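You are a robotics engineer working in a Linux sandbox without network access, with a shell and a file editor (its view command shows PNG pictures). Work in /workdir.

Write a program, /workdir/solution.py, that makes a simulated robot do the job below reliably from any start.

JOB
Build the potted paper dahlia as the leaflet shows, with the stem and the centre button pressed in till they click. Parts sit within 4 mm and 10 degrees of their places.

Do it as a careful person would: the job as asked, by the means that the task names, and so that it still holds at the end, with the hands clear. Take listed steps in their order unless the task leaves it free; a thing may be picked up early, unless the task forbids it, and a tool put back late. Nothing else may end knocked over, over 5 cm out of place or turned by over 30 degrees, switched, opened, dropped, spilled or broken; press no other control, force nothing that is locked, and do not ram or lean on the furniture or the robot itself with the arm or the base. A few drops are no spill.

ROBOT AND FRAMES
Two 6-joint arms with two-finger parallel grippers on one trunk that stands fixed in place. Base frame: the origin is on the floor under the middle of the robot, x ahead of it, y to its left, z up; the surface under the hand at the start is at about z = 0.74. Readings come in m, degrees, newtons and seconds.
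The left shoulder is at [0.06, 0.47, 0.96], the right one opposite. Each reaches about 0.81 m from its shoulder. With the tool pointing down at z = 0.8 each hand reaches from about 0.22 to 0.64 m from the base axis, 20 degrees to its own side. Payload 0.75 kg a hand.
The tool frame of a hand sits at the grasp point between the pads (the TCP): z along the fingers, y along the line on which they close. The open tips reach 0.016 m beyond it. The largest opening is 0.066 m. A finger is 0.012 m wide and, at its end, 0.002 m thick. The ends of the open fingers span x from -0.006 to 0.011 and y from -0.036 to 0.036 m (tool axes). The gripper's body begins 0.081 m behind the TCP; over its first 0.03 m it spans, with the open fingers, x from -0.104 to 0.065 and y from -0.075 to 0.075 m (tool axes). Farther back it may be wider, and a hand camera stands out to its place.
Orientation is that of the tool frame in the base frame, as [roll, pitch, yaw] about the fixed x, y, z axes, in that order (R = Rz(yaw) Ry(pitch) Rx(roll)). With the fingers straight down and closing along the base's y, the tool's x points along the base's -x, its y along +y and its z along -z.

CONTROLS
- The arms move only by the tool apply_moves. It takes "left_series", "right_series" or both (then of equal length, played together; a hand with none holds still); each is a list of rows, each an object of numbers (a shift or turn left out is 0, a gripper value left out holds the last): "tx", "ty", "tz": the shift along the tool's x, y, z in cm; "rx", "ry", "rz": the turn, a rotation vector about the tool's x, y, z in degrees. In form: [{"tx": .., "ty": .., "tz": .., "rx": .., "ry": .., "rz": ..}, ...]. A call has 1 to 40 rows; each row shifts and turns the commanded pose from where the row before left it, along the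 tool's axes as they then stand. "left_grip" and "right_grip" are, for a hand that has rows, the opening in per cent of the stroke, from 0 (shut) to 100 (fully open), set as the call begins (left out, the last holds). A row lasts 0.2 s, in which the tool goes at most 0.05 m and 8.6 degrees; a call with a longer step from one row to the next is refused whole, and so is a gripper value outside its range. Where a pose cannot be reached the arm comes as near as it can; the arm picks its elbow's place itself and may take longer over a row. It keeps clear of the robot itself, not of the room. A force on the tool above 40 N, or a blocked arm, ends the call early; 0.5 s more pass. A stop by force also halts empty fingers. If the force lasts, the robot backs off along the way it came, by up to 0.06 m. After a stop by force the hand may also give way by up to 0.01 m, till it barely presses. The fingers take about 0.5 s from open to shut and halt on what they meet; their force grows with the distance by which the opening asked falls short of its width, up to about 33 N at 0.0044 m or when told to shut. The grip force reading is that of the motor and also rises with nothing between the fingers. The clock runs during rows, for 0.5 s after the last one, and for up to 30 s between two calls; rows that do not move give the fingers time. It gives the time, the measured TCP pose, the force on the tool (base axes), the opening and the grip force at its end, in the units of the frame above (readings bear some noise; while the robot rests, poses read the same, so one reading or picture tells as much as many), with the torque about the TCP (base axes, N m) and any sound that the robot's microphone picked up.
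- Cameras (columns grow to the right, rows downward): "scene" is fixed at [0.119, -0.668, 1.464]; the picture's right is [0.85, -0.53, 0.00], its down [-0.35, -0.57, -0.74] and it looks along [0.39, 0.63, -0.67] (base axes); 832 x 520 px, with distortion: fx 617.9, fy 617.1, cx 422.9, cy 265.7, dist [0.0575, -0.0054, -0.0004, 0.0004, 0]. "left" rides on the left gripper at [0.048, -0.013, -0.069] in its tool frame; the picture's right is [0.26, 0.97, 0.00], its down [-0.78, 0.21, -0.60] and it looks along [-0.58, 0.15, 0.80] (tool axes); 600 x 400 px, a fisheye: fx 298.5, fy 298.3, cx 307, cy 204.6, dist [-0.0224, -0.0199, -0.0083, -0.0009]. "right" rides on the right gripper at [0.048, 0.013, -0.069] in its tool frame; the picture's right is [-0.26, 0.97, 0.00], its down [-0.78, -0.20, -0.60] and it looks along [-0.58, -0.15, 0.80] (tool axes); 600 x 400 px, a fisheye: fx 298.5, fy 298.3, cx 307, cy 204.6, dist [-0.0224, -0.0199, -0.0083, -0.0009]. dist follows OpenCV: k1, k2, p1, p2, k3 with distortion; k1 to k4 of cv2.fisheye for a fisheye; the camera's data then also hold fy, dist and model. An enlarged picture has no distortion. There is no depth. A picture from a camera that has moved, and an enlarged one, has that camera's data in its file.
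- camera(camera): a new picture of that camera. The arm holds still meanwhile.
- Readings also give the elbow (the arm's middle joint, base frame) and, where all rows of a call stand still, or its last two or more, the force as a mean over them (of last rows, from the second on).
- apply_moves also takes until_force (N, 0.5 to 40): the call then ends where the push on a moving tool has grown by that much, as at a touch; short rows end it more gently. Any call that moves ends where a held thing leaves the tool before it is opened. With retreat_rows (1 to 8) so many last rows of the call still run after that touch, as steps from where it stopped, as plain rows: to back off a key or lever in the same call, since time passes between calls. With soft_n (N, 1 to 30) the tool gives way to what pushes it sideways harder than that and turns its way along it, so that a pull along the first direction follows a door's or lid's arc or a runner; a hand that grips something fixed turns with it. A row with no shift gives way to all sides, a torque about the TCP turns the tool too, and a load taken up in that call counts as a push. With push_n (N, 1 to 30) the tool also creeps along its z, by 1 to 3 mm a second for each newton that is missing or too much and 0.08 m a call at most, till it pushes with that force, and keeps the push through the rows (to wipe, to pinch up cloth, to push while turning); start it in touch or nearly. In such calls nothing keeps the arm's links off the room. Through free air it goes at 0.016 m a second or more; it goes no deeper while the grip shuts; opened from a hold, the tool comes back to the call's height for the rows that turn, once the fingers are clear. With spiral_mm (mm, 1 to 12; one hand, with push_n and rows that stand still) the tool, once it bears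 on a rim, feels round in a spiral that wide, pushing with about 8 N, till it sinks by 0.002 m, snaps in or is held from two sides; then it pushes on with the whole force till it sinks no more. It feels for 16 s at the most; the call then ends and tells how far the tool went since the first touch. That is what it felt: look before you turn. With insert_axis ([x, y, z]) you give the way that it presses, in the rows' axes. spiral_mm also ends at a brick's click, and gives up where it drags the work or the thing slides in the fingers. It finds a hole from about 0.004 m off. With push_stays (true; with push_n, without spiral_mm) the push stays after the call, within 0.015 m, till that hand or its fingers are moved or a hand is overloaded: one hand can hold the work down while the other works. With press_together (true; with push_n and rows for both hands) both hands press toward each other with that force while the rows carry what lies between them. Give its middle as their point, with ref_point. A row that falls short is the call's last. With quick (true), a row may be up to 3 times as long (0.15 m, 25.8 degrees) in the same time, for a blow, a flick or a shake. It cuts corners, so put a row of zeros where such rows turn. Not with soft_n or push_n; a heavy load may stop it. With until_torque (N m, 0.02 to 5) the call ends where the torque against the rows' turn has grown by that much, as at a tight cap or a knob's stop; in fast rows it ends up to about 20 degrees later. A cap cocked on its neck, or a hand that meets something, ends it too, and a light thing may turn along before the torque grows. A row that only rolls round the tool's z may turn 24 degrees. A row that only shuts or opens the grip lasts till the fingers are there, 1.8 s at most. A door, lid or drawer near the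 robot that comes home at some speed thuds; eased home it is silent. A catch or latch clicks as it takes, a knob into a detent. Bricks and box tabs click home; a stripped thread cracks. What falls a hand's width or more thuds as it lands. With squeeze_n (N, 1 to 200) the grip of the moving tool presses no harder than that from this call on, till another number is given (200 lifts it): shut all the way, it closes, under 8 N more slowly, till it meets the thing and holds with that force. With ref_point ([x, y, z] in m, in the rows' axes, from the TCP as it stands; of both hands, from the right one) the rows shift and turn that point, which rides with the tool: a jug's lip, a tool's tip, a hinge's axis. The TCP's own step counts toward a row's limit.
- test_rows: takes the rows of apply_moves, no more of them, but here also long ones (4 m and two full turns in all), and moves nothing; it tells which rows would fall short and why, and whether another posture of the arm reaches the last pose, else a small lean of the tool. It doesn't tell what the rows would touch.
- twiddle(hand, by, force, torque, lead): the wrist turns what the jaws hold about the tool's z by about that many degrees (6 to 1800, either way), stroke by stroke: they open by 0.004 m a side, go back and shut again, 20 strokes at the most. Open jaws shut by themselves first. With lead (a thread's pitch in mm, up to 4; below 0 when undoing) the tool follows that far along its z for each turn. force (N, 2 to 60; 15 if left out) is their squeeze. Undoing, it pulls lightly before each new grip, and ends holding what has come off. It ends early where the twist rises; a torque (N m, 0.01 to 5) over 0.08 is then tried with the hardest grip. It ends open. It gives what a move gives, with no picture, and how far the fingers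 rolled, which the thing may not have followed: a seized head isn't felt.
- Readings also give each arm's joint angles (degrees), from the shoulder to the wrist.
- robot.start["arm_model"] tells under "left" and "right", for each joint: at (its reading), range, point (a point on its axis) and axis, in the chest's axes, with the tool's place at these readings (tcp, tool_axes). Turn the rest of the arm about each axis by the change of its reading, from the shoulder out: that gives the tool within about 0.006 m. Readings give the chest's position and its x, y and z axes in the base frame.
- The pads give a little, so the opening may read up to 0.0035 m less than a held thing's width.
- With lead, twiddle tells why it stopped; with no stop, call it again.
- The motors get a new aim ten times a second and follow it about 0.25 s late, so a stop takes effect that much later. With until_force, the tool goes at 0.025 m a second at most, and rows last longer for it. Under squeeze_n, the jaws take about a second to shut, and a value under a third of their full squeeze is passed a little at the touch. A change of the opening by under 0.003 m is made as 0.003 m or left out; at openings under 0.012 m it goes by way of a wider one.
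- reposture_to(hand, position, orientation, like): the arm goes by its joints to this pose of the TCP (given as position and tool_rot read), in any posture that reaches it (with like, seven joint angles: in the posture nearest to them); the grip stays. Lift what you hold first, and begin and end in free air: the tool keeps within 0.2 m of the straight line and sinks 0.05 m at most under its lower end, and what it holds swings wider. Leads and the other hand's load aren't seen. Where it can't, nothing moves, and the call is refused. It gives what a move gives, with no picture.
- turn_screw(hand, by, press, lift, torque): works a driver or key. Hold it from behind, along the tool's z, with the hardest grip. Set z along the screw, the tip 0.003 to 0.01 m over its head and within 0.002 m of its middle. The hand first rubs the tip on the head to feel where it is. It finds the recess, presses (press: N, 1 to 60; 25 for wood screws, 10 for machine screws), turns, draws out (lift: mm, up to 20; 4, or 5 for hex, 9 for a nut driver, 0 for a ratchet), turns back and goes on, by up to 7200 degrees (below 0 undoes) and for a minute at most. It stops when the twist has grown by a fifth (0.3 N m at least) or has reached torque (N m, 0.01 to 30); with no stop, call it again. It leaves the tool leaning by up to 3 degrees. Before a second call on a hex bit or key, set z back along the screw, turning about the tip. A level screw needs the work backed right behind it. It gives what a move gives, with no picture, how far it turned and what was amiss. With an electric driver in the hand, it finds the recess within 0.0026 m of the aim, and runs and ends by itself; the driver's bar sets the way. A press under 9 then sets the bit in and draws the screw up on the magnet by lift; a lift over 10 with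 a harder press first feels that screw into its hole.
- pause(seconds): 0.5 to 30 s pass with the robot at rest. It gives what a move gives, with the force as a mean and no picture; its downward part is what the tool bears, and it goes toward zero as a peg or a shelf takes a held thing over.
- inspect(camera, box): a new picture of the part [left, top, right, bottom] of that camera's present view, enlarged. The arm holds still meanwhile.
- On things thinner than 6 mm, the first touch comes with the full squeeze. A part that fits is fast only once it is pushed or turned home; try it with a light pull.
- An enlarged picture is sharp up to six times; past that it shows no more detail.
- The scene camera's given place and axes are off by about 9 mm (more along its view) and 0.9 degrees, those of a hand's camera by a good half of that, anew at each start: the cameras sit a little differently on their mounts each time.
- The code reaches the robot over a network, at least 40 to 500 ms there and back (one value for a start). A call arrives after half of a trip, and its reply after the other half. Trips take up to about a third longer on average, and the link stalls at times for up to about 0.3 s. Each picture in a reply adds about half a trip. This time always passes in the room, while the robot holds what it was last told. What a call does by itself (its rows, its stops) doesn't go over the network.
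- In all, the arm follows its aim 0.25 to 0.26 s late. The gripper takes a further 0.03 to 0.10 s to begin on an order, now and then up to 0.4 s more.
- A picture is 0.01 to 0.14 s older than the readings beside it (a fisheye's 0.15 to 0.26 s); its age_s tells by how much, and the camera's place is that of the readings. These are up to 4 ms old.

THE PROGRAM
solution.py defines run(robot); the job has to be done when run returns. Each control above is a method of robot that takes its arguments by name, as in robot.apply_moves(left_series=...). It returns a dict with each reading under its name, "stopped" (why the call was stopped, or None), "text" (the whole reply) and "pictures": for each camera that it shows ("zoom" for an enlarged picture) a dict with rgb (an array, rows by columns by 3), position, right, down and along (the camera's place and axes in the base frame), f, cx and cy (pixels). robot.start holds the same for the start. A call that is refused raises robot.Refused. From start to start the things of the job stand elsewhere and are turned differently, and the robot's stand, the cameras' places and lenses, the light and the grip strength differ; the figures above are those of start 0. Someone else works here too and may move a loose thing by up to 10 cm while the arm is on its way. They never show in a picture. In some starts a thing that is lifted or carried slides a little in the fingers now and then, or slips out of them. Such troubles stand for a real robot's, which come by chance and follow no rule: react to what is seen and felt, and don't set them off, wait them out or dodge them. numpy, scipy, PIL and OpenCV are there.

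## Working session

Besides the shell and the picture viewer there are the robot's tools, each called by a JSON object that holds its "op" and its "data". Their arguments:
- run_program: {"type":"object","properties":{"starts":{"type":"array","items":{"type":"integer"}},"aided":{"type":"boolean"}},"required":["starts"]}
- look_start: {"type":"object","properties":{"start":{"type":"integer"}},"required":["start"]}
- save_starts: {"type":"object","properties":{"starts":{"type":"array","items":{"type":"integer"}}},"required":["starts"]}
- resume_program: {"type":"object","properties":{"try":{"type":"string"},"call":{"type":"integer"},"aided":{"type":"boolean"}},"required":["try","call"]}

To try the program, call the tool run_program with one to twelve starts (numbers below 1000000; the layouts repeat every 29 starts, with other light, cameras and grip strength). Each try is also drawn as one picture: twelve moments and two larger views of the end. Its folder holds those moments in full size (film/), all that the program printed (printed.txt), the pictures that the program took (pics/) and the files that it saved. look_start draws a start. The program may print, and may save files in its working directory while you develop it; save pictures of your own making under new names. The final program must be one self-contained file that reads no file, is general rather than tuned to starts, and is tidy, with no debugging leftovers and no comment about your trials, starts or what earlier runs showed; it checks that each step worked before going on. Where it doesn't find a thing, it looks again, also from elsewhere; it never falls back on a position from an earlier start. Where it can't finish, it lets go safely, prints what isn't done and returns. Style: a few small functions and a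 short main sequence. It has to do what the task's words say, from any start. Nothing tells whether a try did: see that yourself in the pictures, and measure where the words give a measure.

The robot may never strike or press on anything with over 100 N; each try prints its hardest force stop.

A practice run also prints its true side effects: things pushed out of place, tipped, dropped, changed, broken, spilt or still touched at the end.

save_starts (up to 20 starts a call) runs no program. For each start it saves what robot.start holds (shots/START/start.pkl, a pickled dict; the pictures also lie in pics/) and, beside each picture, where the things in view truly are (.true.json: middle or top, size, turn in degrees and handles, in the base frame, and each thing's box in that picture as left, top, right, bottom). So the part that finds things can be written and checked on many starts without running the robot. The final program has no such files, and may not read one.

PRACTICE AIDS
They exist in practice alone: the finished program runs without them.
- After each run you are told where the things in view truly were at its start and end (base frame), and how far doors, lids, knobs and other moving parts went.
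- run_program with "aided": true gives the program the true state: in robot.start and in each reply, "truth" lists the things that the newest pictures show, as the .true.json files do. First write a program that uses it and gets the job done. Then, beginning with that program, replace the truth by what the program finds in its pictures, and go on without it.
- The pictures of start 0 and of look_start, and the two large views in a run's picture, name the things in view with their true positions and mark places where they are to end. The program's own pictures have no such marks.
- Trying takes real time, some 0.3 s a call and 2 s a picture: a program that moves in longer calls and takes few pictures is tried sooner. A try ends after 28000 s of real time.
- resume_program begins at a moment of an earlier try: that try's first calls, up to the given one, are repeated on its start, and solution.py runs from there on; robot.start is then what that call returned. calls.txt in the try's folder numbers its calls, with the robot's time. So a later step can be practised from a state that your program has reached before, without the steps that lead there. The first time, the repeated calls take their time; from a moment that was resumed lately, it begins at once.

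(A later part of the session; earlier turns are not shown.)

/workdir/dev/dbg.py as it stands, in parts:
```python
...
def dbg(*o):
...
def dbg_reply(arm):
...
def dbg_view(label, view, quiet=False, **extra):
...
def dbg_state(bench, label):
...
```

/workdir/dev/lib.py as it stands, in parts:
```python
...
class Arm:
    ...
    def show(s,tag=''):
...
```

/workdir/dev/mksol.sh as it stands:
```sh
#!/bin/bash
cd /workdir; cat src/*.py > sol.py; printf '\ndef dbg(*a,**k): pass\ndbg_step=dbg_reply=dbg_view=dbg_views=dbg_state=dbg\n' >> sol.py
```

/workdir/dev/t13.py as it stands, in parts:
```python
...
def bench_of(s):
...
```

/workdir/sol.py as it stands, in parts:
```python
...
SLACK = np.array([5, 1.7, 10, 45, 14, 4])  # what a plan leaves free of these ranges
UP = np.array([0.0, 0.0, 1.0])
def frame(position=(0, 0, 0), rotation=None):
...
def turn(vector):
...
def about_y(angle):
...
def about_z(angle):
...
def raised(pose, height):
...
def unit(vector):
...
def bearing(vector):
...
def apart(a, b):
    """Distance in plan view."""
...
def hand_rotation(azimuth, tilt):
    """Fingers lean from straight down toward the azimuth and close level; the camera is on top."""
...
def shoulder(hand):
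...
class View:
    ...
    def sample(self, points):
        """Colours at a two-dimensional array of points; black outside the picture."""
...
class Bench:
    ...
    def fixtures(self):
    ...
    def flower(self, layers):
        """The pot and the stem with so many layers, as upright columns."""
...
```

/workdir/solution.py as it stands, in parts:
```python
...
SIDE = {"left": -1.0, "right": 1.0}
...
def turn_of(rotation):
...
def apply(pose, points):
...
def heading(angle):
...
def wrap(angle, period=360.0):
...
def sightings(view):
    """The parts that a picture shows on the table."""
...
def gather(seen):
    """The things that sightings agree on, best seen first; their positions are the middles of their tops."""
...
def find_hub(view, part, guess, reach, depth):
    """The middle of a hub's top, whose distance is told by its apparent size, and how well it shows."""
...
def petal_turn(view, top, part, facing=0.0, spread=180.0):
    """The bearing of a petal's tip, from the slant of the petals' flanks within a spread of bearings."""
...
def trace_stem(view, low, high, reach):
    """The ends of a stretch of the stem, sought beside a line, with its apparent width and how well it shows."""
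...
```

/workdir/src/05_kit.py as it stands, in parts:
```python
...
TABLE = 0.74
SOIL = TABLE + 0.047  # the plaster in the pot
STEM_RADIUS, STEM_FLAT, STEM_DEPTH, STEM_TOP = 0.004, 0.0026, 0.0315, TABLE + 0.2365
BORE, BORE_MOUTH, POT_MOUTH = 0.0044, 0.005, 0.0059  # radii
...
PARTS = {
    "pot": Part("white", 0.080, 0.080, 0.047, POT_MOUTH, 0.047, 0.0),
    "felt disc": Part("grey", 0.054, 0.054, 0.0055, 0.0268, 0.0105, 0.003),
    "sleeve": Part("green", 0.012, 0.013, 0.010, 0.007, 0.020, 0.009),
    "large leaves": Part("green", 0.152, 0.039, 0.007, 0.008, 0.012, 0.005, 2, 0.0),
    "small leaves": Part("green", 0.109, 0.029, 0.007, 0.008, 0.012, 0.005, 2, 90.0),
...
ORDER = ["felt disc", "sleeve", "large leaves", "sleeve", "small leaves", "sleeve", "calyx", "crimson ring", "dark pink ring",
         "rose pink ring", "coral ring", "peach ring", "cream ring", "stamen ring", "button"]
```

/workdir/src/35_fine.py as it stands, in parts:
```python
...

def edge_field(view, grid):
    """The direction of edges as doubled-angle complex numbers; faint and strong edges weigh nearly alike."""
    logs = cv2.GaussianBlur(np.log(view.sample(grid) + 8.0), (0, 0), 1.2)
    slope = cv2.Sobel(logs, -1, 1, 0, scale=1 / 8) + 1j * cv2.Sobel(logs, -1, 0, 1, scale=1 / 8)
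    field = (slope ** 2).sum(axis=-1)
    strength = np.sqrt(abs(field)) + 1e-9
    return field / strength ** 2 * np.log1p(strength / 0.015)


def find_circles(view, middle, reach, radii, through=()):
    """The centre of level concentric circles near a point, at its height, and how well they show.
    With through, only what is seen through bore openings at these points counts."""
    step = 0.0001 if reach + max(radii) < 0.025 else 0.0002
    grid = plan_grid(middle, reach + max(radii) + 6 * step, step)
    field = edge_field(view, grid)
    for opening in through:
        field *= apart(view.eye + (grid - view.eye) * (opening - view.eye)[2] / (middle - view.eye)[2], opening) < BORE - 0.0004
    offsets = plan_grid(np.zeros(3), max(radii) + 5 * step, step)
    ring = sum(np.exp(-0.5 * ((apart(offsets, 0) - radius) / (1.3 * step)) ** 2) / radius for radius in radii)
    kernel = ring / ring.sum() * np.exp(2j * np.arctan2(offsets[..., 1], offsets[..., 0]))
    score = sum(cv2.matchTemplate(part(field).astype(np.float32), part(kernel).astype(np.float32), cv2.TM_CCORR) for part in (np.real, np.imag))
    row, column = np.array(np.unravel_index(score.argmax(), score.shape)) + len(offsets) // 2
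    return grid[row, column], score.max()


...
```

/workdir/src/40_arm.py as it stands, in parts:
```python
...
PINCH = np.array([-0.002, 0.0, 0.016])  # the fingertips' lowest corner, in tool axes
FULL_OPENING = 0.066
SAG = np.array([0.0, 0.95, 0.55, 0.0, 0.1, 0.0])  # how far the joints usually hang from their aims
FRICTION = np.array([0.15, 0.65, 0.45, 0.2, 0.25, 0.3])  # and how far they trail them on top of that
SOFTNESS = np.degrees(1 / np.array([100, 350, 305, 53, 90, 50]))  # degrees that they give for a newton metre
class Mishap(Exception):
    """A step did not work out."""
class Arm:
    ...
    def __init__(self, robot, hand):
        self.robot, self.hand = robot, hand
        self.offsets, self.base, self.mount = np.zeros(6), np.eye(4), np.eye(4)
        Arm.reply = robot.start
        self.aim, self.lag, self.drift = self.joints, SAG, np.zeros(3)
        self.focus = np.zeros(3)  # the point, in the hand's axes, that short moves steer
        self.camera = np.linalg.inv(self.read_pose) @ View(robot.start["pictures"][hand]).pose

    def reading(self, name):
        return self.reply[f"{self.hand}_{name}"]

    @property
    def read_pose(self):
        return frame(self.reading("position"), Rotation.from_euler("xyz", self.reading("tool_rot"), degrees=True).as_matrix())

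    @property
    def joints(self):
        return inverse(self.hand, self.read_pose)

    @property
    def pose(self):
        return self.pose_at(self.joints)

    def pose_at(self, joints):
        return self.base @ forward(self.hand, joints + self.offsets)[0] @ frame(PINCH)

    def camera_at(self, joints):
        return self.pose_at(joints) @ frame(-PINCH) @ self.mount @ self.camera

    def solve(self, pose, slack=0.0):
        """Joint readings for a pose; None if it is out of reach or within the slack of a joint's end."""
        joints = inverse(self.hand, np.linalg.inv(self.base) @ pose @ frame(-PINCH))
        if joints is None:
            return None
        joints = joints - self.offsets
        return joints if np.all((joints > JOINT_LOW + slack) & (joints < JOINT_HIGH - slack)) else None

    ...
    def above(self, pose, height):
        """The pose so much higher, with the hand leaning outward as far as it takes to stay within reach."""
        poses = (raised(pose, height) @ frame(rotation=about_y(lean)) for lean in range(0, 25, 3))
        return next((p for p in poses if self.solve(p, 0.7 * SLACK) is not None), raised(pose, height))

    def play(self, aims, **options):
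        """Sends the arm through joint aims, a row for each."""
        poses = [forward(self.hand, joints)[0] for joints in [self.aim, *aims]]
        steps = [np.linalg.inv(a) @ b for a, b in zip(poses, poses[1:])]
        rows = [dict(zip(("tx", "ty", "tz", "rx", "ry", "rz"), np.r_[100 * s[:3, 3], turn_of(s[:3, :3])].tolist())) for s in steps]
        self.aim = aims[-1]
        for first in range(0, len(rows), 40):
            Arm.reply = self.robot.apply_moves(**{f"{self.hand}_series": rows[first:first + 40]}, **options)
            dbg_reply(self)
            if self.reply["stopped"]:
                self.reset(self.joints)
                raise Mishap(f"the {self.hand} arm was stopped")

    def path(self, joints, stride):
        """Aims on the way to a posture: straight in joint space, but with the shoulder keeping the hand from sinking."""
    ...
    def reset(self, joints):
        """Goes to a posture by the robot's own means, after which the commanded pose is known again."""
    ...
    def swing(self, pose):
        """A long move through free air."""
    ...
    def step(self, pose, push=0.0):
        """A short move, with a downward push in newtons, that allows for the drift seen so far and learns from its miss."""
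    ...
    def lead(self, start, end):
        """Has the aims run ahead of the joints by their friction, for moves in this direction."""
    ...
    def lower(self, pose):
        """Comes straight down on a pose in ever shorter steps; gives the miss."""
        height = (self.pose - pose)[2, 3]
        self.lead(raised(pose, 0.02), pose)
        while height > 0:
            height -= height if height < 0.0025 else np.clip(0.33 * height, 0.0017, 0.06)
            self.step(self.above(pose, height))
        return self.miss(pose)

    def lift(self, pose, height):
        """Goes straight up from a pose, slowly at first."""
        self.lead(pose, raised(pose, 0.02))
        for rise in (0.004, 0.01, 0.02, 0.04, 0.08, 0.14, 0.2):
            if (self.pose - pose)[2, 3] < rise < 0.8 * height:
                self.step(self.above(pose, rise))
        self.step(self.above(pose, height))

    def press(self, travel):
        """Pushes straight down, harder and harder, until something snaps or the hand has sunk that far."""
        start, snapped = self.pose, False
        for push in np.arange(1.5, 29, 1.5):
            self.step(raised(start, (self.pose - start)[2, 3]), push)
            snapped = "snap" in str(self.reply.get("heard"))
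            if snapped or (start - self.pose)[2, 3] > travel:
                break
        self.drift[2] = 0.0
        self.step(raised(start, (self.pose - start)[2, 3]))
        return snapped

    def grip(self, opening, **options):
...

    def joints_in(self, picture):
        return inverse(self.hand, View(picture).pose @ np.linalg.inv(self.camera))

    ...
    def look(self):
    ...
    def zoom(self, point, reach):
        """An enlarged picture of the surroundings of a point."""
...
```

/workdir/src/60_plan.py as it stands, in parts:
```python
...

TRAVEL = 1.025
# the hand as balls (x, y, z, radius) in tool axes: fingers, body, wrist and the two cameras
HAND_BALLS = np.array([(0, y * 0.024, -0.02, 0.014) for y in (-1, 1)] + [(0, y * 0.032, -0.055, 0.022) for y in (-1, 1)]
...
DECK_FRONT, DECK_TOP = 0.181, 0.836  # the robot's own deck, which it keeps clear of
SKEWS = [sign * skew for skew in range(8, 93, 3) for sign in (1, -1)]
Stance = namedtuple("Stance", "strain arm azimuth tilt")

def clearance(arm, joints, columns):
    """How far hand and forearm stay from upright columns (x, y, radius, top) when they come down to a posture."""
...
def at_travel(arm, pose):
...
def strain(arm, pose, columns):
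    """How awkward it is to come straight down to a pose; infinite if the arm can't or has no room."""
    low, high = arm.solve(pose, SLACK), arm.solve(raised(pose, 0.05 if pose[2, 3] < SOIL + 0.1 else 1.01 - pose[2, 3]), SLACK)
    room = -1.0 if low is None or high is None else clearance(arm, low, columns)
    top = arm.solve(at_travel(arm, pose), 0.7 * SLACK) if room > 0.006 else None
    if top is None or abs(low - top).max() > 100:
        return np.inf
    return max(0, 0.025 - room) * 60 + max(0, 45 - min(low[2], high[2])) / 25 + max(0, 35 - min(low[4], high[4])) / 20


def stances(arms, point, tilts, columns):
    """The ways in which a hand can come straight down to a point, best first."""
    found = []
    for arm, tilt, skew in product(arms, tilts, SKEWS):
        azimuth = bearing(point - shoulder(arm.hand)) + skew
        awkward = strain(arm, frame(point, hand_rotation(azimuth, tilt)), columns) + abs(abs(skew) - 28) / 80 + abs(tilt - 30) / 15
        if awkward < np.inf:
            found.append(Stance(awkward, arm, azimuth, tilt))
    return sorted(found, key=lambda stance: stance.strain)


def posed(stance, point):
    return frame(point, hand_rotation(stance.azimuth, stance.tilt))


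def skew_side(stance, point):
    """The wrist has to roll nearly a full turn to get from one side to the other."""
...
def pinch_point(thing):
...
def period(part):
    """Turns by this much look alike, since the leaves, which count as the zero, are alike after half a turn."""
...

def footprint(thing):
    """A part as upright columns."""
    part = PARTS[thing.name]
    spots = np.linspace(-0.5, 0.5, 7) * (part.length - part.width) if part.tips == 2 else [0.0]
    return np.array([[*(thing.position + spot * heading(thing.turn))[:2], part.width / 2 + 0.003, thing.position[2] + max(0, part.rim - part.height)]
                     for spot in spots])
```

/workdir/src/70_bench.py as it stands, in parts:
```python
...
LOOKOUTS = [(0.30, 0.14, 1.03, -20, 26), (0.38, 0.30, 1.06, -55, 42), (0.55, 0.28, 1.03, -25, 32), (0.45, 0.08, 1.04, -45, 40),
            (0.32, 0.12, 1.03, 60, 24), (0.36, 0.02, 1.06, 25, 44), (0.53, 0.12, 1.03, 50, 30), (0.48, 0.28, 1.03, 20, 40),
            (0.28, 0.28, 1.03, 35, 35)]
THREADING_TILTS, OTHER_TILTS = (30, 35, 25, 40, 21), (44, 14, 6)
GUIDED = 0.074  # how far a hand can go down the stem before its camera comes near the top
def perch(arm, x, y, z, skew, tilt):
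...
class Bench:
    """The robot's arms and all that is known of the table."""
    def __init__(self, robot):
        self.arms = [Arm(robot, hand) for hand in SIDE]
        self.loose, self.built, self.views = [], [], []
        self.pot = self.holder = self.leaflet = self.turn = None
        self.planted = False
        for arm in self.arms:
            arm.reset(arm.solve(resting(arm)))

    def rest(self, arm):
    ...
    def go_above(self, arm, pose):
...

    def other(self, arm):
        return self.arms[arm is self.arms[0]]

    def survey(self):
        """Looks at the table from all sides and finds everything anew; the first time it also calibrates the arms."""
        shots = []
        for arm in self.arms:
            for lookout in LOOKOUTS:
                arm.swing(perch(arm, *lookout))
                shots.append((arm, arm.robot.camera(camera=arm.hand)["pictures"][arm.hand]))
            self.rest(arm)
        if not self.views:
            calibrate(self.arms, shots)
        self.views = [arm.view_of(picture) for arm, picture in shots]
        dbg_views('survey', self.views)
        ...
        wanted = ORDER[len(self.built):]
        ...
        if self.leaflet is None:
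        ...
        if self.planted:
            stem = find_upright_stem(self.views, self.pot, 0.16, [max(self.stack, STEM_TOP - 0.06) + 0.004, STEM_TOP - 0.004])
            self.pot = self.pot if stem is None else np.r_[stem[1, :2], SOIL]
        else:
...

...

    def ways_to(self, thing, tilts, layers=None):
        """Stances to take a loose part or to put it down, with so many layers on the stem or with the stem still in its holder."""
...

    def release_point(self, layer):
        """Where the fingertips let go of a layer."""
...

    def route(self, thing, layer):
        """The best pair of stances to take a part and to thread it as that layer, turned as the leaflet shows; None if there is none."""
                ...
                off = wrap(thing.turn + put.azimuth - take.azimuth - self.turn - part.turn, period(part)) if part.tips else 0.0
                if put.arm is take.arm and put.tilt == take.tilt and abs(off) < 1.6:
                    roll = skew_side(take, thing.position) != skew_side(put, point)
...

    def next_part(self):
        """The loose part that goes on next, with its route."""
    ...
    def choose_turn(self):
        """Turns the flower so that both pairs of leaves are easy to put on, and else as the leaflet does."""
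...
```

```bash
cd /workdir; python - <<'E'
p='src/40_arm.py'; s=open(p).read()
s=s.replace('''        poses = (raised(pose, height) @ frame(rotation=about_y(lean)) for lean in range(0, 25, 3))
''','''        leans = np.arange(0, max(1, 52 - np.degrees(np.arccos(-pose[2, 2]))), 3)
        poses = (frame(pose[:3, 3] + height * UP, turn(lean * unit(np.cross(pose[:3, 2], UP))) @ pose[:3, :3]) for lean in leans)
''')
open(p,'w').write(s)
p='src/60_plan.py'; s=open(p).read()
s=s.replace('''        azimuth = bearing(point - shoulder(arm.hand)) + skew
        awkward = strain(arm, frame(point, hand_rotation(azimuth, tilt)), columns) + abs(abs(skew) - 28) / 80 + abs(tilt - 30) / 15
        if awkward < np.inf:
            found.append(Stance(awkward, arm, azimuth, tilt))
''','''        stance = Stance(abs(abs(skew) - 28) / 80 + abs(abs(tilt) - 30) / 15 + (tilt < 0), arm, bearing(point - shoulder(arm.hand)) + skew, tilt)
        awkward = strain(arm, posed(stance, point), columns)
        if awkward < np.inf:
            found.append(stance._replace(strain=stance.strain + awkward))
''')
s=s.replace('''    return frame(point, hand_rotation(stance.azimuth, stance.tilt))
''','''    """A negative tilt stands for the hand rolled over, with the fingertips' other corner at the point."""
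    pose = frame(point, hand_rotation(stance.azimuth, abs(stance.tilt)))
    return pose if stance.tilt > 0 else pose @ frame((0.01, 0, 0), about_z(180))
''')
open(p,'w').write(s)
E
dev/mksol.sh; cat > dev/t18.py <<'E'
import sys; sys.path.insert(0,'dev')
from t13 import *
np.set_printoptions(precision=3,suppress=True)
for s,name in ((2,'cream ring'),(10,'cream ring'),(13,'sleeve'),(4,'stamen ring'),(17,'peach ring'),(3,'stamen ring')):
  b=bench_of(s)
  for th in b.loose:
    if th.name!=name or apart(th.position,b.pot)>0.16: continue
    others=[footprint(t) for t in b.loose if t is not th]
    for nm,cols in (('before',np.vstack([b.fixtures(),b.flower(0)[:1],*others])),('after',np.vstack([b.fixtures()[:-1],b.flower(0),*others]))):
        res=[]
        for tilt in (14,21,26,30,35,40,44,-14,-21,-26,-30,-35,-40,-45):
            best=(-9,)
            for arm,skew in product(b.arms,range(-90,91,3)):
                P=posed(Stance(0,arm,bearing(th.position-shoulder(arm.hand))+skew,tilt),pinch_point(th)); q=arm.solve(P,SLACK)
                if q is not None and arm.solve(raised(P,0.05),SLACK) is not None: best=max(best,(round(1000*clearance(arm,q,cols)),arm.hand[0],skew))
            if best[0]>-9: res.append('%d:%d%s%d'%(tilt,*best))
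        print(s,th.name,nm,*res)
E
python dev/t18.py
```

```text
2 cream ring before 30:2l6 35:-6l-6 40:-6l-6
2 cream ring after 30:4l-6 35:-4l-6 40:-3l-30 44:-4l-33 -35:-3l-15 -40:-4l-27 -45:-6l-24
10 cream ring before 26:7l18 30:2l30 35:-5l9 -26:-3l3 -30:-6l-3 -35:-8l-6 -40:-6l-9
10 cream ring after 26:-5l-9 30:0l-30 35:-1l-36 40:-1l-39 44:-1l-42 -26:1l-6 -30:-1l-27 -35:0l-30 -40:-3l-30 -45:-6l-30
13 sleeve before 21:21l18 26:15l21 30:5l33 35:-2l39 40:5r12 44:8r21 -26:0l30 -30:-4l-15 -35:-8l-18 -40:3r6 -45:4r18
13 sleeve after 21:5l-15 26:-2l-12 30:-1l-42 35:-1l-45 40:5r12 44:8r21 -26:1l-15 -30:-4l-39 -35:1l-45 -40:3r6 -45:4r18
13 sleeve before 14:48r-9 21:56r-12 26:62r-27 30:65r-33 35:66r-36 40:68r-39 44:66r-48 -14:52r-27 -21:56r-27 -26:59r-27 -30:62r-27 -35:64r-30 -40:64r-33 -45:66r-39
13 sleeve after 14:48r-9 21:56r-12 26:62r-27 30:65r-33 35:66r-36 40:68r-39 44:66r-48 -14:34r18 -21:39r15 -26:46r-24 -30:58r-27 -35:64r-30 -40:64r-33 -45:66r-39
4 stamen ring before 35:24r15 40:18r9 44:12r9 -35:16r6 -40:12r0 -45:3r-6
4 stamen ring after 35:24r15 40:18r9 44:12r9 -35:16r6 -40:12r0 -45:3r-6
17 peach ring before 30:16r12 35:20r27 40:17r24 44:10r18 -35:20r24 -40:22r30 -45:24r33
17 peach ring after 30:16r12 35:20r27 40:17r24 44:10r18 -35:20r24 -40:22r30 -45:24r33
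3 stamen ring before 14:23l39 21:19l30 26:8l39 30:-1l48 35:4r18 40:12r27 44:1r30 -14:14l-12 -21:8l-15 -26:3l-18 -30:0l-24 -35:3r15 -40:9r24 -45:8r24
3 stamen ring after 14:10l-15 21:8l-54 26:11l-60 30:11l-60 35:4r18 40:12r27 44:1r30 -14:13l-21 -21:8l-48 -26:6l-48 -30:1l-33 -35:3r15 -40:9r24 -45:8r24
```

```bash
cd /workdir; python - <<'E'
def sub(p,*pairs):
    s=open(p).read()
    for a,b in pairs:
        assert a in s,(p,a)
        s=s.replace(a,b)
    open(p,'w').write(s)
sub('src/05_kit.py',
 ('SOIL = TABLE + 0.047  # the plaster in the pot','PLASTER, SOIL = TABLE + 0.047, TABLE + 0.05  # the top of the pot\'s filling, and where the first layer rests'),
 ('0.004, 0.0026, 0.0315','0.00395, 0.00243, 0.0315'),
 ('0.0268, 0.0105, 0.003','0.0268, 0.011, 0.003'))
sub('src/35_fine.py',
 ('''def edge_field(view, grid):
    """The direction of edges as doubled-angle complex numbers; faint and strong edges weigh nearly alike."""
    logs = cv2.GaussianBlur(np.log(view.sample(grid) + 8.0), (0, 0), 1.2)
    slope = cv2.Sobel(logs, -1, 1, 0, scale=1 / 8) + 1j * cv2.Sobel(logs, -1, 0, 1, scale=1 / 8)
    field = (slope ** 2).sum(axis=-1)
    strength = np.sqrt(abs(field)) + 1e-9
    return field / strength ** 2 * np.log1p(strength / 0.015)


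def find_circles(view, middle, reach, radii, through=()):
    """The centre of level concentric circles near a point, at its height, and how well they show.
    With through, only what is seen through bore openings at these points counts."""
''','''def edge_field(view, grid, signed=False):
    """Edges as complex numbers, faint and strong ones nearly alike: the way that green darkens, or else the doubled angle across them."""
    logs = cv2.GaussianBlur(np.log(view.sample(grid) + 8.0), (0, 0), 1.5 if signed else 1.2)
    slope = cv2.Sobel(logs, -1, 1, 0, scale=1 / 8) + 1j * cv2.Sobel(logs, -1, 0, 1, scale=1 / 8)
    if signed:
        strength = abs(slope[..., 1]) + 1e-9
        return -slope[..., 1] / strength * np.minimum(np.log1p(strength / 0.01), 1.5)
    field = (slope ** 2).sum(axis=-1)
    strength = np.sqrt(abs(field)) + 1e-9
    return field / strength ** 2 * np.log1p(strength / 0.015)


def find_circles(view, middle, reach, radii, through=(), bright=False):
    """The centre of level concentric circles near a point, at its height, and how well they show.
    With through, only what is seen through bore openings at these points counts; with bright, only a bright disc."""
'''),
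 ("field = edge_field(view, grid)\n    for opening","field = edge_field(view, grid, bright)\n    for opening"),
 ("np.exp(2j * np.arctan2(offsets","np.exp((1j if bright else 2j) * np.arctan2(offsets"),
 ("step = 0.0001 if reach + max(radii) < 0.025","step = 0.0001 if reach + max(radii) < 0.026"))
sub('src/40_arm.py',
 ('''        self.focus = np.zeros(3)  # the point, in the hand's axes, that short moves steer
''','''        self.focus = np.zeros(3)  # the point, in the hand's axes, that short moves steer
        self.origin = None  # the pose in which it took what it holds
        self.snaps = 0
'''),
 ('''            dbg_reply(self)
''','''            dbg_reply(self)
            self.snaps += "snap" in str(self.reply.get("heard"))
'''),
 ('''        start, snapped = self.pose, False
        for push in np.arange(1.5, 29, 1.5):
            self.step(raised(start, (self.pose - start)[2, 3]), push)
            snapped = "snap" in str(self.reply.get("heard"))
            if snapped or (start - self.pose)[2, 3] > travel:
                break
        self.drift[2] = 0.0
        self.step(raised(start, (self.pose - start)[2, 3]))
        return snapped
''','''        start, snaps = self.pose, self.snaps
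        for push in np.arange(1.5, 29, 1.5):
            self.step(raised(start, (self.pose - start)[2, 3]), push)
            if self.snaps > snaps or (start - self.pose)[2, 3] > travel:
                break
        self.drift[2] = 0.0
        self.step(raised(start, (self.pose - start)[2, 3]))
'''),
 ('''    def joints_in(''','''    def release(self, opening):
        """Opens the fingers and goes straight up."""
        pose, self.origin, self.focus = self.pose, None, np.zeros(3)
        self.grip(opening)
        self.lift(pose, TRAVEL - pose[2, 3])

    def joints_in('''),
 ('FULL_OPENING = 0.066\n','FULL_OPENING = 0.066\nTRAVEL = 1.025  # the height for long moves\n'))
sub('src/60_plan.py',
 ('TRAVEL = 1.025\n',''),
 ('''    """A negative tilt stands for the hand rolled over, with the fingertips' other corner at the point."""
    pose = frame(point, hand_rotation(stance.azimuth, abs(stance.tilt)))
    return pose if stance.tilt > 0 else pose @ frame((0.01, 0, 0), about_z(180))
''','''    return frame(point, hand_rotation(stance.azimuth, stance.tilt))
'''),
 ("abs(abs(tilt) - 30) / 15 + (tilt < 0)","abs(tilt - 30) / 15"),
 ("if room > 0.006 else None","if room > -0.003 else None"),
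 ('''    return max(0, 0.025 - room) * 60 + max''','''    tight = TIGHT + (0.007 - room) * 600 if room < 0.007 else max(0, 0.025 - room) * 60
    return tight + max'''),
 ('Stance = namedtuple','TIGHT = 10.0  # the strain of a stance in which the hand may brush something\nStance = namedtuple'),
 ('''def footprint(''','''def last_layer(name):
    return len(ORDER) - 1 - ORDER[::-1].index(name)


def overlap(columns, others, margin):
    return np.any(apart(columns[:, None], others) < columns[:, 2:3] + others[:, 2] + margin)


def footprint('''))
s=open('src/70_bench.py').read()
s=s.replace("THREADING_TILTS, OTHER_TILTS = (30, 35, 25, 40, 21), (44, 14, 6)","THREADING_TILTS = (30, 35, 26, 40, 21)\nTILTS = (*THREADING_TILTS, 44, 14)")
s=s.replace("self.planted = False\n        for arm","self.planted = self.clicked = False\n        for arm")
s=s.replace("np.r_[stem[1, :2], SOIL]","np.r_[stem[1, :2], PLASTER]")
a=s.index('    def ways_to'); b=s.index('    def release_point')
s=s[:a]+'''    @property
    def layers(self):
        return len(self.built) if self.planted else None

    def obstacles(self, thing, layers):
        """All but this part that stands about with so many layers on the stem, or with the stem still in its holder."""
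        others = [footprint(t) for t in self.loose if t.name in ORDER[layers:] and apart(t.position, thing.position) > 0.001]
        if layers is None:
            return np.vstack([self.fixtures(), self.flower(0)[:1], *others])
        return np.vstack([self.fixtures()[:len(self.leaflet) + 1], self.flower(layers), *others])

    def ways_to(self, thing, tilts, layers):
        """Stances to take a loose part or to put it down."""
        if layers and overlap(footprint(thing), self.flower(layers)[2:], 0.003):
            return []
        return stances(self.arms, pinch_point(thing), tilts, self.obstacles(thing, layers))

'''+s[b:]
s=s.replace("if put.arm is take.arm and put.tilt == take.tilt and abs(off) < 1.6:","if put.arm is take.arm and put.tilt == take.tilt and abs(off) < 1.6 and take.strain + put.strain < TIGHT:")
s+='''
    def hemmed_in(self, thing):
        """Whether the growing flower would leave the hands no room at a part."""
        return all(way.strain >= TIGHT for way in self.ways_to(thing, TILTS, last_layer(thing.name)))

    def better_place(self, thing):
        """Stances to take a part and to put it down where it has a route to the stem, and the part as it lies there; None if there are none."""
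        layer, obstacles = last_layer(thing.name), self.obstacles(thing, self.layers)
        threaders = [put.arm for put in stances(self.arms, self.release_point(layer), THREADING_TILTS, self.leaflet)[:1]]
        takes = {(way.arm, way.tilt): way for way in self.ways_to(thing, TILTS, self.layers)[::-1]}
        for take in sorted(takes.values(), key=lambda way: way.strain)[:3]:
            spots = np.array(list(product(np.arange(0.26, 0.57, 0.025), np.arange(-0.3, 0.31, 0.025), thing.position[2:])))
            costs = apart(spots, thing.position) + 3 * np.maximum(0.19 - apart(spots, self.pot), 0)
            costs += sum(5 * np.maximum(apart(spots, shoulder(arm.hand)) - 0.57, 0) for arm in [take.arm, *threaders])
            spots = [s for s in spots[np.argsort(costs)] if not overlap(np.array([[*s[:2], PARTS[thing.name].width / 2]]), obstacles, 0.012)]
            for spot in spots[:25]:
                drops = stances([take.arm], pinch_point(thing._replace(position=spot)), [take.tilt], obstacles)
                for drop in drops[:24:4] if PARTS[thing.name].tips == 2 else drops[:1]:
                    moved = thing._replace(position=spot, turn=thing.turn + drop.azimuth - take.azimuth)
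                    if drop.strain < TIGHT and not overlap(footprint(moved), obstacles, 0.008) and self.route(moved, layer):
                        return take, drop, moved
        return None
'''
open('src/70_bench.py','w').write(s)
E
dev/mksol.sh; cat > dev/t19.py <<'E'
import sys; sys.path.insert(0,'dev')
from t13 import *
np.set_printoptions(precision=3,suppress=True)
def shift(b,th,o):
    t=time.time(); r=b.better_place(th)
    if r: b.loose=[r[2] if x is th else x for x in b.loose]; o.append('%s@%s %s%d s%.1f>%s %.0fs'%(th.name,b.layers,r[0].arm.hand[0],r[0].tilt,r[0].strain,r[2].position[:2],time.time()-t))
    else: o.append(f'FAIL {th.name}@{b.layers} {time.time()-t:.0f}s')
    return r
for s in map(int,sys.argv[1:]):
    b=bench_of(s); t=time.time(); b.choose_turn(); o=[]
    for planted in (False,True):
        b.planted=planted
        for th in list(b.loose):
            if b.hemmed_in(th): shift(b,th,o)
    for n in ORDER[:-1]:
        th,r=b.next_part()
        if not r and shift(b,th,o): th,r=b.next_part()
        if not r: o.append('NO '+n)
        elif r[0]>2.8: o.append(f'{n} {r[0]:.1f}')
        b.built.append(n); b.loose=[x for x in b.loose if x is not th]
    print(s,'turn',b.turn,'%.0fs'%(time.time()-t),'; '.join(o),flush=True)
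E
(python dev/t19.py 0 1 2 3 4 5 6 7 8 9 > /tmp/a.txt & python dev/t19.py 10 11 12 13 14 15 16 17 18 19 > /tmp/b.txt; wait); cat /tmp/a.txt /tmp/b.txt
```

```text
Traceback (most recent call last):
  File "/workdir/dev/t19.py", line 14, in <module>
    if b.hemmed_in(th): shift(b,th,o)
                        ~~~~~^^^^^^^^
  File "/workdir/dev/t19.py", line 5, in shift
    t=time.time(); r=b.better_place(th)
                     ~~~~~~~~~~~~~~^^^^
  File "/workdir/sol.py", line 906, in better_place
    spots = [s for s in spots[np.argsort(costs)] if not overlap(np.array([[*s[:2], PARTS[thing.name].width / 2]]), obstacles, 0.012)]
                                                        ~~~~~~~^^^^^^^^^^^^^^^^^^^^^^^^^^^^^^^^^^^^^^^^^^^^^^^^^^^^^^^^^^^^^^^^^^^^^
  File "/workdir/sol.py", line 743, in overlap
    return np.any(apart(columns[:, None], others) < columns[:, 2:3] + others[:, 2] + margin)
                  ~~~~~^^^^^^^^^^^^^^^^^^^^^^^^^^
  File "/workdir/sol.py", line 109, in apart
    return np.linalg.norm((np.asarray(a) - b)[..., :2], axis=-1)
                           ~~~~~~~~~~~~~~^~~
ValueError: operands could not be broadcast together with shapes (1,1,3) (228,4) 
Traceback (most recent call last):
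  File "/workdir/dev/t19.py", line 14, in <module>
    if b.hemmed_in(th): shift(b,th,o)
                        ~~~~~^^^^^^^^
  File "/workdir/dev/t19.py", line 5, in shift
    t=time.time(); r=b.better_place(th)
                     ~~~~~~~~~~~~~~^^^^
  File "/workdir/sol.py", line 906, in better_place
    spots = [s for s in spots[np.argsort(costs)] if not overlap(np.array([[*s[:2], PARTS[thing.name].width / 2]]), obstacles, 0.012)]
                                                        ~~~~~~~^^^^^^^^^^^^^^^^^^^^^^^^^^^^^^^^^^^^^^^^^^^^^^^^^^^^^^^^^^^^^^^^^^^^^
  File "/workdir/sol.py", line 743, in overlap
    return np.any(apart(columns[:, None], others) < columns[:, 2:3] + others[:, 2] + margin)
                  ~~~~~^^^^^^^^^^^^^^^^^^^^^^^^^^
  File "/workdir/sol.py", line 109, in apart
    return np.linalg.norm((np.asarray(a) - b)[..., :2], axis=-1)
                           ~~~~~~~~~~~~~~^~~
ValueError: operands could not be broadcast together with shapes (1,1,3) (228,4) 
```

```bash
cd /workdir; sed -i 's/return np.linalg.norm((np.asarray(a) - b)\[..., :2\], axis=-1)/return np.linalg.norm(np.atleast_1d(a)[..., :2] - np.atleast_1d(b)[..., :2], axis=-1)/' src/10_geometry.py; dev/mksol.sh; (python dev/t19.py 0 1 2 3 4 5 6 7 8 9 > /tmp/a.txt & python dev/t19.py 10 11 12 13 14 15 16 17 18 19 > /tmp/b.txt; wait); cat /tmp/a.txt /tmp/b.txt
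```

```text
0 turn 90 39s sleeve@None l30 s0.5>[0.485 0.1  ] 1s; stamen ring 2.9
1 turn 60 35s 
2 turn 15 32s FAIL cream ring@None 0s; cream ring@0 l40 s16.5>[0.36 0.2 ] 1s; small leaves@4 r30 s0.2>[ 0.335 -0.025] 1s; dark pink ring@8 r30 s0.0>[ 0.335 -0.025] 1s; peach ring@11 r30 s0.0>[ 0.335 -0.025] 1s
3 turn 30 34s stamen ring@None l21 s0.9>[0.56  0.225] 1s
4 turn 45 31s stamen ring@None r35 s0.6>[ 0.56 -0.2 ] 1s
5 turn 60 32s stamen ring 3.1
6 turn 45 35s 
7 turn 45 36s sleeve@None r30 s0.0>[0.26  0.025] 1s; stamen ring@None l30 s0.5>[0.56 0.25] 1s; dark pink ring@8 r30 s0.0>[0.26 0.  ] 1s
8 turn 60 32s 
9 turn 165 30s sleeve@None r30 s0.7>[ 0.56 -0.2 ] 1s; sleeve@None r30 s0.9>[ 0.46  -0.225] 1s
10 turn 105 29s cream ring@None l26 s11.0>[0.56 0.3 ] 1s; small leaves 3.0
11 turn 150 36s 
12 turn 60 33s 
13 turn 150 28s sleeve@None l26 s1.0>[0.535 0.275] 1s
14 turn 30 27s 
15 turn 75 32s cream ring@None l30 s0.2>[0.41 0.25] 1s; small leaves@4 r30 s0.2>[ 0.285 -0.05 ] 1s; dark pink ring@8 r30 s0.0>[ 0.26 -0.05] 1s; rose pink ring@9 r30 s0.4>[ 0.26 -0.05] 1s; stamen ring@13 r30 s0.0>[ 0.335 -0.025] 1s
16 turn 105 34s calyx@None l21 s0.8>[0.535 0.3  ] 1s; small leaves@4 r35 s0.4>[ 0.36  -0.025] 1s; dark pink ring@8 r30 s0.2>[0.385 0.   ] 1s; peach ring@11 r30 s0.3>[ 0.335 -0.025] 1s
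17 turn 30 31s peach ring@None r35 s1.0>[ 0.335 -0.15 ] 1s
18 turn 60 29s 
19 turn 60 36s stamen ring@None r30 s1.8>[0.26  0.025] 2s; stamen ring 2.9
```

```bash
cd /workdir; python - <<'E'
def sub(p,*pairs):
    s=open(p).read()
    for a,b in pairs:
        assert a in s,(p,a)
        s=s.replace(a,b)
    open(p,'w').write(s)
sub('src/60_plan.py',('range(8, 93, 3)','range(5, 93, 3)'))
sub('src/40_arm.py',
('''        """Comes straight down on a pose in ever shorter steps; gives the miss."""''','''        """Comes straight down on a pose in ever shorter steps, unless it is held up; gives the miss."""'''),
('''            self.step(self.above(pose, height))
        return self.miss(pose)''','''            self.step(self.above(pose, height))
            if (self.pose - pose)[2, 3] > height + 0.014:
                break
        return self.miss(pose)'''),
('''        self.lead(pose, raised(pose, 0.02))
''','''        self.lead(pose, raised(pose, 0.02))
        self.drift[2] = min(self.drift[2], 0.002)
'''))
sub('src/70_bench.py',
('''    def other(self''','''    def find_pot(self, arm):
        """Looks for the pot with one hand."""
        seen = []
        for lookout in (LOOKOUTS[0], LOOKOUTS[4], LOOKOUTS[8]):
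            arm.swing(perch(arm, *lookout))
            seen += sightings(arm.look())
        self.pot = next((thing.position for thing in gather(seen) if thing.name == "pot"), self.pot)

    def other(self'''),
('''    @property
    def layers''','''    @property
    def finished(self):
        return self.clicked and self.built == ORDER

    @property
    def layers'''))
E
cat > src/80_steps.py <<'E'


# ---------------------------------------------------------------- the stem

STEM_GRIP = frame((-0.004, 0, 0.008))  # from the stem's axis to the fingertips
STEM_TILT, STEM_GRIP_HEIGHT, HOLDER_FLOOR = 64, 0.092, 0.008


def holds(arm, width):
    return -0.006 < arm.reading("finger_gap") - width < 0.003


def stem_stance(bench, point):
    low = np.vstack([bench.fixtures()[:-1], bench.flower(0)[:1], *map(footprint, bench.loose)])
    ways = [way for way in stances(bench.arms[:1], point, [STEM_TILT], low) if not skew_side(way, point)]
    if not ways:
        raise Mishap("the hand has no room for the stem")
    return ways[0]


def find_stem_top(arm, guess):
    view = arm.zoom(guess, 0.03)
    found, shows = find_circles(view, guess, 0.016, (STEM_FLAT,), bright=True)
    dbg_view('top', view, guess=guess, found=found, shows=shows, off=(found - guess) * 1000)
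    if shows < 1.0:
        raise Mishap("the stem's top is not in its place")
    return found


def take_stem(bench):
    """Draws the stem from its holder; gives the arm that has it."""
    point = bench.holder + (HOLDER_FLOOR + STEM_GRIP_HEIGHT) * UP
    stance = stem_stance(bench, point)
    arm = stance.arm
    bench.go_above(arm, posed(stance, point) @ STEM_GRIP)
    arm.grip(FULL_OPENING)
    find_stem_top(arm, bench.holder + (HOLDER_FLOOR + STEM_LENGTH) * UP)
    arm.lower(posed(stance, point + 0.03 * UP) @ STEM_GRIP)
    view = arm.look()
    ends, width, shows = trace_stem(view, point - 0.04 * UP, point + 0.04 * UP, 0.012)
    dbg_view('stem', view, ends=ends, width=width, shows=shows)
    if shows < 0.6:
        raise Mishap("the stem is not in its place")
    low, high = view.eye + (ends - view.eye) * 1.97 * STEM_RADIUS / width
    grasp = posed(stance, low + (high - low) * (point - low)[2] / (high - low)[2]) @ STEM_GRIP
    arm.lower(grasp)
    arm.grip(0.0, squeeze_n=200)
    if not holds(arm, 2 * STEM_RADIUS):
        raise Mishap("the fingers missed the stem")
    arm.origin = grasp
    arm.lift(grasp, 0.1)
    return arm


def sight_stem(bench, watcher, skew):
    """Looks at the hole from one side: which way is sideways, and how far the stem's foot is off and the stem leans that way."""
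    azimuth = bearing(bench.pot - shoulder(watcher.hand)) + skew
    watcher.swing(at_travel(watcher, frame(bench.pot - 0.14 * heading(azimuth), hand_rotation(azimuth, 44))))
    view = watcher.zoom(bench.pot + 0.025 * UP, 0.05)
    hole, round_ = find_circles(view, bench.pot, 0.014, (POT_MOUTH,))
    ends, _, shows = trace_stem(view, hole + 0.034 * UP, hole + 0.074 * UP, 0.014)
    dbg_view('hole', view, hole=hole, round=round_, ends=ends, shows=shows)
    sideways = unit(np.cross(UP, hole - view.eye))
    low, high = (ends - hole) @ sideways
    return (sideways[:2], low - (high - low) / 4, (high - low) / 0.04) if round_ > 0.9 and shows > 0.6 else None


def enter_hole(bench, arm):
    """Sets the held stem into the hole, guided by the other hand's camera; gives the pose for its foot in the hole's mouth, or None."""
    stance, watcher = stem_stance(bench, bench.pot + (STEM_GRIP_HEIGHT - STEM_DEPTH) * UP), bench.other(arm)
    pose = posed(stance, bench.pot + STEM_GRIP_HEIGHT * UP) @ STEM_GRIP
    hold = np.linalg.inv(pose) @ frame(bench.pot)
    bench.rest(watcher)
    arm.swing(raised(pose, 0.06))
    arm.focus = hold[:3, 3]
    arm.lower(raised(pose, 0.026))
    sights = []
    for skew in np.array([30, -30]) * np.sign(watcher.aim[5] * SIDE[watcher.hand]):
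        sight = sight_stem(bench, watcher, skew)
        if sight is None:
            return None
        sights.append((sight[0], sight[0] @ (arm.pose @ hold)[:2, 3] - sight[1], sight[2]))
    sideways, places, leans = map(np.array, zip(*sights))
    hole = np.r_[np.linalg.solve(sideways, places), PLASTER]
    upright = turn(np.degrees(np.cross(np.r_[np.linalg.solve(sideways, leans), 0], UP)))
    pose = frame(hole, upright @ (arm.pose @ hold)[:3, :3]) @ np.linalg.inv(hold)
    dbg('hole', (hole - bench.pot) * 1000, turn_of(upright))
    arm.lift(raised(pose, 0.03), 0.02)
    for height in (0.012, 0.005, -0.002, -0.008):
        miss = arm.lower(raised(pose, height))
    dbg('entry', miss * 1000)
    return frame(miss * (1, 1, 0)) @ pose if miss[2] < 0.004 else None


def plant_stem(bench):
    arm = take_stem(bench)
    for _ in range(4):
        pose = enter_hole(bench, arm)
        if pose is not None:
            break
        arm.lift(arm.pose, 0.06)
        bench.find_pot(bench.other(arm))
    else:
        raise Mishap("the stem does not enter the hole")
    bench.planted, bench.pot, arm.origin, snaps = True, apply(pose, arm.focus), None, arm.snaps
    arm.lower(raised(pose, 0.005 - STEM_DEPTH))
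    if arm.snaps == snaps:
        arm.press(0.016)
    bench.clicked = arm.snaps > snaps
    dbg('planted', bench.clicked, arm.miss(pose) * 1000)
    arm.release(FULL_OPENING)
    bench.rest(bench.other(arm))


def look_at_top(bench, stance):
    """Finds the planted stem with an empty hand, in the posture in which that hand is going to work there."""
    bench.go_above(stance.arm, posed(stance, bench.top))
    stance.arm.grip(0.04)
    bench.pot = np.r_[find_stem_top(stance.arm, bench.top)[:2], PLASTER]


def press_home(bench):
    """Presses on the stem or on the button from above, with the fingertips nearly shut."""
    stance = stances(bench.arms, bench.top, THREADING_TILTS, bench.leaflet)[0]
    arm, snaps = stance.arm, stance.arm.snaps
    if bench.built:
        bench.go_above(arm, posed(stance, bench.top))
        arm.grip(0.04)
        view = arm.zoom(bench.top, 0.03)
        top, shows = find_circles(view, bench.top + 0.004 * UP, 0.012, (PARTS["button"].hub,))
        dbg_view('cap', view, guess=bench.top, found=top, shows=shows)
        if shows < 1.0:
            raise Mishap("the button is not on the stem")
        top = top + 0.006 * UP
    else:
        look_at_top(bench, stance)
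        top = bench.top
    arm.grip(0.005 if bench.built else 0.002)
    arm.lower(posed(stance, top + 0.003 * UP))
    arm.press(0.014)
    bench.clicked = arm.snaps > snaps
    dbg('pressed', bench.clicked, (arm.pose[:3, 3] - top) * 1000)
    arm.lift(arm.pose, TRAVEL - arm.pose[2, 3])
    if not bench.clicked:
        raise Mishap("there was no click")


# ---------------------------------------------------------------- the layers

def measure_hold(view, part, hold):
    """The pose of a held part's top in the hand, brought up to date by a picture."""
    guess = view.hand @ hold
    top, shows = find_hub(view, part, guess[:3, 3], 0.005, 0.005)
    foot, through = find_circles(view, top - (part.height - 0.0006) * UP, 0.003, (BORE,), [top - 0.0006 * UP])
    dbg_view('hold', view, top=top, shows=shows, foot=foot, through=through, moved=(top - guess[:3, 3]) * 1000, at=apply(np.linalg.inv(view.hand), top) * 1000)
    if shows < 1.0:
        raise Mishap("a part is not held as it should be")
    lean = np.cross(guess[:3, 2], unit(top - foot)) if through > 1.25 else np.zeros(3)
    return np.linalg.inv(view.hand) @ frame(top, turn(np.degrees(lean)) @ guess[:3, :3])


def measure_turn(arm, part, hold):
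    """The same for the part's turn."""
    if not part.tips:
        return hold
    view = arm.zoom((arm.pose @ hold)[:3, 3], 0.65 * part.length)
    held = view.hand @ hold
    found = petal_turn(view, held[:3, 3], part, bearing(view.hand[:3, 2]), 60) if part.tips > 2 else bearing(held[:3, 0])
    off = wrap(found - bearing(held[:3, 0]), 360 / part.tips)
    dbg_view('petals', view, top=held[:3, 3], turn=bearing(held[:3, 0]), off=off)
    return hold @ frame(rotation=about_z(off))


def take(bench, thing, stance):
    """Takes a loose part by its hub and lifts it; gives the pose of its top in the hand, with x toward a tip."""
    arm, part = stance.arm, PARTS[thing.name]
    bench.go_above(arm, posed(stance, pinch_point(thing)))
    arm.grip(2 * part.hub + 0.007)
    arm.lower(posed(stance, pinch_point(thing) + 0.026 * UP))
    view = arm.zoom(thing.position, part.hub + 0.015)
    top, shows = find_hub(view, part, thing.position, 0.008, 0.004)
    dbg_view('hover', view, name=thing.name, top=top, shows=shows, off=(top - thing.position) * 1000)
    if shows < 1.3:
        raise Mishap(f"the {thing.name} is not in its place")
    grasp = posed(stance, pinch_point(thing._replace(position=top)))
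    arm.lower(grasp)
    arm.grip(0.0, squeeze_n=10)
    hold = np.linalg.inv(arm.pose) @ frame(top, about_z(thing.turn))
    dbg('gripped', arm.reading('finger_gap'), (arm.pose - grasp)[:3, 3] * 1000)
    if not holds(arm, 2 * part.hub):
        raise Mishap(f"the fingers missed the {thing.name}")
    arm.origin = grasp
    arm.lift(grasp, 0.04)
    hold = measure_turn(arm, part, measure_hold(arm.zoom((arm.pose @ hold)[:3, 3], part.hub + 0.008), part, hold))
    arm.lift(grasp, TRAVEL - grasp[2, 3])
    return hold


def put_down(bench, arm, pose):
    opening = arm.reading("finger_gap") + 0.006
    bench.go_above(arm, pose)
    arm.lower(pose)
    arm.release(opening)


def relocate(bench, thing):
    """Moves a part to where it has a route to the stem; tells whether there is a way to do that."""
    plan = bench.better_place(thing)
    if plan:
        taking, dropping, moved = plan
        dbg('=== relocate', thing.name, taking.arm.hand, *taking[2:], taking.strain, moved.position)
        hold = take(bench, thing, taking)
        pose = posed(dropping, pinch_point(moved))
        pose = raised(pose, moved.position[2] - (pose @ hold)[2, 3])
        put_down(bench, taking.arm, pose)
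        moved = moved._replace(position=(pose @ hold)[:3, 3], turn=bearing((pose @ hold)[:3, 0]))
        bench.loose = [moved if t is thing else t for t in bench.loose]
    return plan is not None


def make_room(bench):
    for thing in bench.loose:
        if bench.hemmed_in(thing):
            relocate(bench, thing)


def threading_turn(bench, arm, part, hold, stance):
    """The turn for a held part that is right for the flower and nearest to the planned stance."""
    planned = bearing((posed(stance, bench.pot) @ hold)[:3, 0])
    turns = bench.turn + part.turn + np.arange(0, 360, period(part)) if part.tips else planned + np.arange(-30, 31, 10)
    top = bench.release_point(len(bench.built)) + (part.height - part.pinch) * UP
    scores = {right + off: strain(arm, frame(top, about_z(right + off)) @ np.linalg.inv(hold), bench.leaflet) + abs(wrap(right - planned)) / 60 + abs(off) / 3
              for right in turns for off in (0, -2, 2, -4, 4)}
    dbg('turn', planned, min(scores, key=scores.get), min(scores.values()))
    if min(scores.values()) == np.inf:
        raise Mishap("the part lies turned too far in the fingers")
    return min(scores, key=scores.get)


def enter_bore(bench, arm, part, hold, pose):
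    """Sets a held part on the stem's tip; gives the hand's pose for the part's foot level with the tip, and the hold."""
    for _ in range(4):
        arm.lower(raised(pose, 0.011))
        view = arm.zoom((arm.pose @ hold)[:3, 3], part.hub + 0.008)
        hold = measure_hold(view, part, hold)
        mouths = apply(view.hand @ hold, [(0, 0, -0.0006), (0, 0, 0.0006 - part.height)])
        found, shows = find_circles(view, bench.top - 0.0007 * UP, 0.003, (STEM_FLAT, STEM_RADIUS), mouths)
        dbg_view('bore', view, ends=mouths, top=bench.top, found=found, shows=shows, d=(found - bench.top) * 1000)
        arm.focus = apply(hold, -part.height * UP)
        pose = frame(bench.top - apply(pose, arm.focus)) @ pose
        arm.lower(raised(pose, 0.002))
        miss = arm.lower(raised(pose, -0.006))
        dbg('entry', miss * 1000)
        if miss[2] < 0.0033:
            return pose, hold
        arm.lift(pose, 0.028)
    raise Mishap("a part does not go on the stem")


def thread(bench, thing, taking, putting):
    """Puts a part on the stem as the next layer."""
    arm, part = taking.arm, PARTS[thing.name]
    dbg('=== thread', thing.name, arm.hand, *taking[2:], *putting[2:], taking.strain, putting.strain)
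    look_at_top(bench, putting)
    hold = take(bench, thing, taking)
    pose = frame(bench.top + part.height * UP, about_z(threading_turn(bench, arm, part, hold, putting))) @ np.linalg.inv(hold)
    bench.go_above(arm, pose)
    pose, hold = enter_bore(bench, arm, part, hold, pose)
    snaps, depth = arm.snaps, STEM_TOP + part.pinch - bench.release_point(len(bench.built))[2]
    if thing.name != "button":
        arm.lower(raised(pose, -part.height))
        view = arm.zoom((arm.pose @ hold)[:3, 3], part.hub + 0.008)
        found, shows = find_circles(view, np.r_[(view.hand @ hold)[:2, 3], STEM_TOP], 0.002, (STEM_FLAT,), bright=True)
        dbg_view('in', view, top=bench.top, found=found, shows=shows, d=(found - bench.top) * 1000)
        if shows < 0.8:
            raise Mishap(f"the {thing.name} is not on the stem")
    bench.built, bench.loose, arm.origin = [*bench.built, thing.name], [t for t in bench.loose if t is not thing], None
    if thing.name == "button":
        bench.clicked = False
        arm.grip(0.0, squeeze_n=200)
        arm.press(0.012)
        bench.clicked = arm.snaps > snaps
    else:
        arm.lower(raised(pose, -depth))
    dbg('release', bench.clicked, wrap(bearing((arm.pose @ hold)[:3, 0]) - bench.turn - part.turn, period(part)) if part.tips else 0, arm.miss(raised(pose, -depth)) * 1000)
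    arm.release(2 * part.hub + 0.004)
    dbg_view('seated', arm.zoom(np.r_[bench.top[:2], bench.stack], max(0.03, 0.6 * part.length)), top=np.r_[bench.top[:2], bench.stack], name=thing.name, turn=bench.turn + part.turn)


def add_layer(bench):
    thing, route = bench.next_part()
    if route:
        thread(bench, thing, *route[1:])
    elif not relocate(bench, thing):
        raise Mishap(f"there is no way to the {thing.name}")
E
cat > src/90_main.py <<'E'


# ---------------------------------------------------------------- the job

MISHAPS = 12  # how many are put up with


def clear_hands(bench):
    """Puts back whatever a hand still holds and takes both hands out of the way."""
    for arm in sorted(bench.arms, key=lambda arm: arm.pose[2, 3]):
        arm.reset(arm.joints)
        origin, arm.origin, arm.focus = arm.origin, None, np.zeros(3)
        if origin is not None and arm.reading("finger_gap") > 0.004:
            arm.lift(arm.pose, TRAVEL - arm.pose[2, 3])
            put_down(bench, arm, origin)
        elif arm.pose[2, 3] < TRAVEL - 0.012:
            arm.release(arm.reading("finger_gap") + 0.006)
    for arm in bench.arms:
        bench.rest(arm)


def build(bench):
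    """Carries on from whatever is done already."""
    bench.survey()
    if "large leaves" not in bench.built:
        bench.choose_turn()
    dbg_state(bench, 'surveyed')
    if not bench.planted:
        make_room(bench)
        plant_stem(bench)
        dbg_state(bench, 'planted')
    if not bench.clicked:
        press_home(bench)
    make_room(bench)
    while bench.built != ORDER:
        add_layer(bench)
        dbg_state(bench, str(len(bench.built)))
    if not bench.clicked:
        press_home(bench)


def run(robot):
    bench = Bench(robot)
    for attempt in range(MISHAPS + 2):
        try:
            clear_hands(bench)
            if bench.finished or attempt >= MISHAPS:
                break
            build(bench)
        except (Mishap, robot.Refused) as mishap:
            print(f"Starting over, because {mishap}.")
            dbg('MISHAP', mishap)
    missing = ["the stem"] * (not bench.planted) + ORDER[len(bench.built):] + ["the last click"] * (not bench.clicked)
    print("The dahlia is built." if bench.finished else f"Not done: {', '.join(missing)}.")
E
python - <<'E'
def sub(p,*pairs):
    s=open(p).read()
    for a,b in pairs:
        assert a in s,(p,a)
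        s=s.replace(a,b)
    open(p,'w').write(s)
sub('/workdir/src/05_kit.py',('STEM_RADIUS, STEM_FLAT, STEM_DEPTH, STEM_TOP = 0.00395, 0.00243, 0.0315, TABLE + 0.2365','STEM_RADIUS, STEM_FLAT, STEM_LENGTH, STEM_DEPTH = 0.00395, 0.00243, 0.221, 0.0315\nSTEM_TOP = PLASTER + STEM_LENGTH - STEM_DEPTH'))
sub('/workdir/src/70_bench.py',('''    @property
    def stack''','''    @property
    def top(self):
        return np.r_[self.pot[:2], STEM_TOP]

    @property
    def stack'''),
('''        shots = []
        for arm in self.arms:
''','''        shots = []
        for arm in self.arms:
            arm.grip(FULL_OPENING)
'''))
E
echo "MISHAPS = 4" > dev/e19.py; dev/mksol.sh; dev/build.sh dev/dbg.py dev/e19.py; python -m pyflakes solution.py 2>&1 | head
```

```text
python3.13: No module named pyflakes
```

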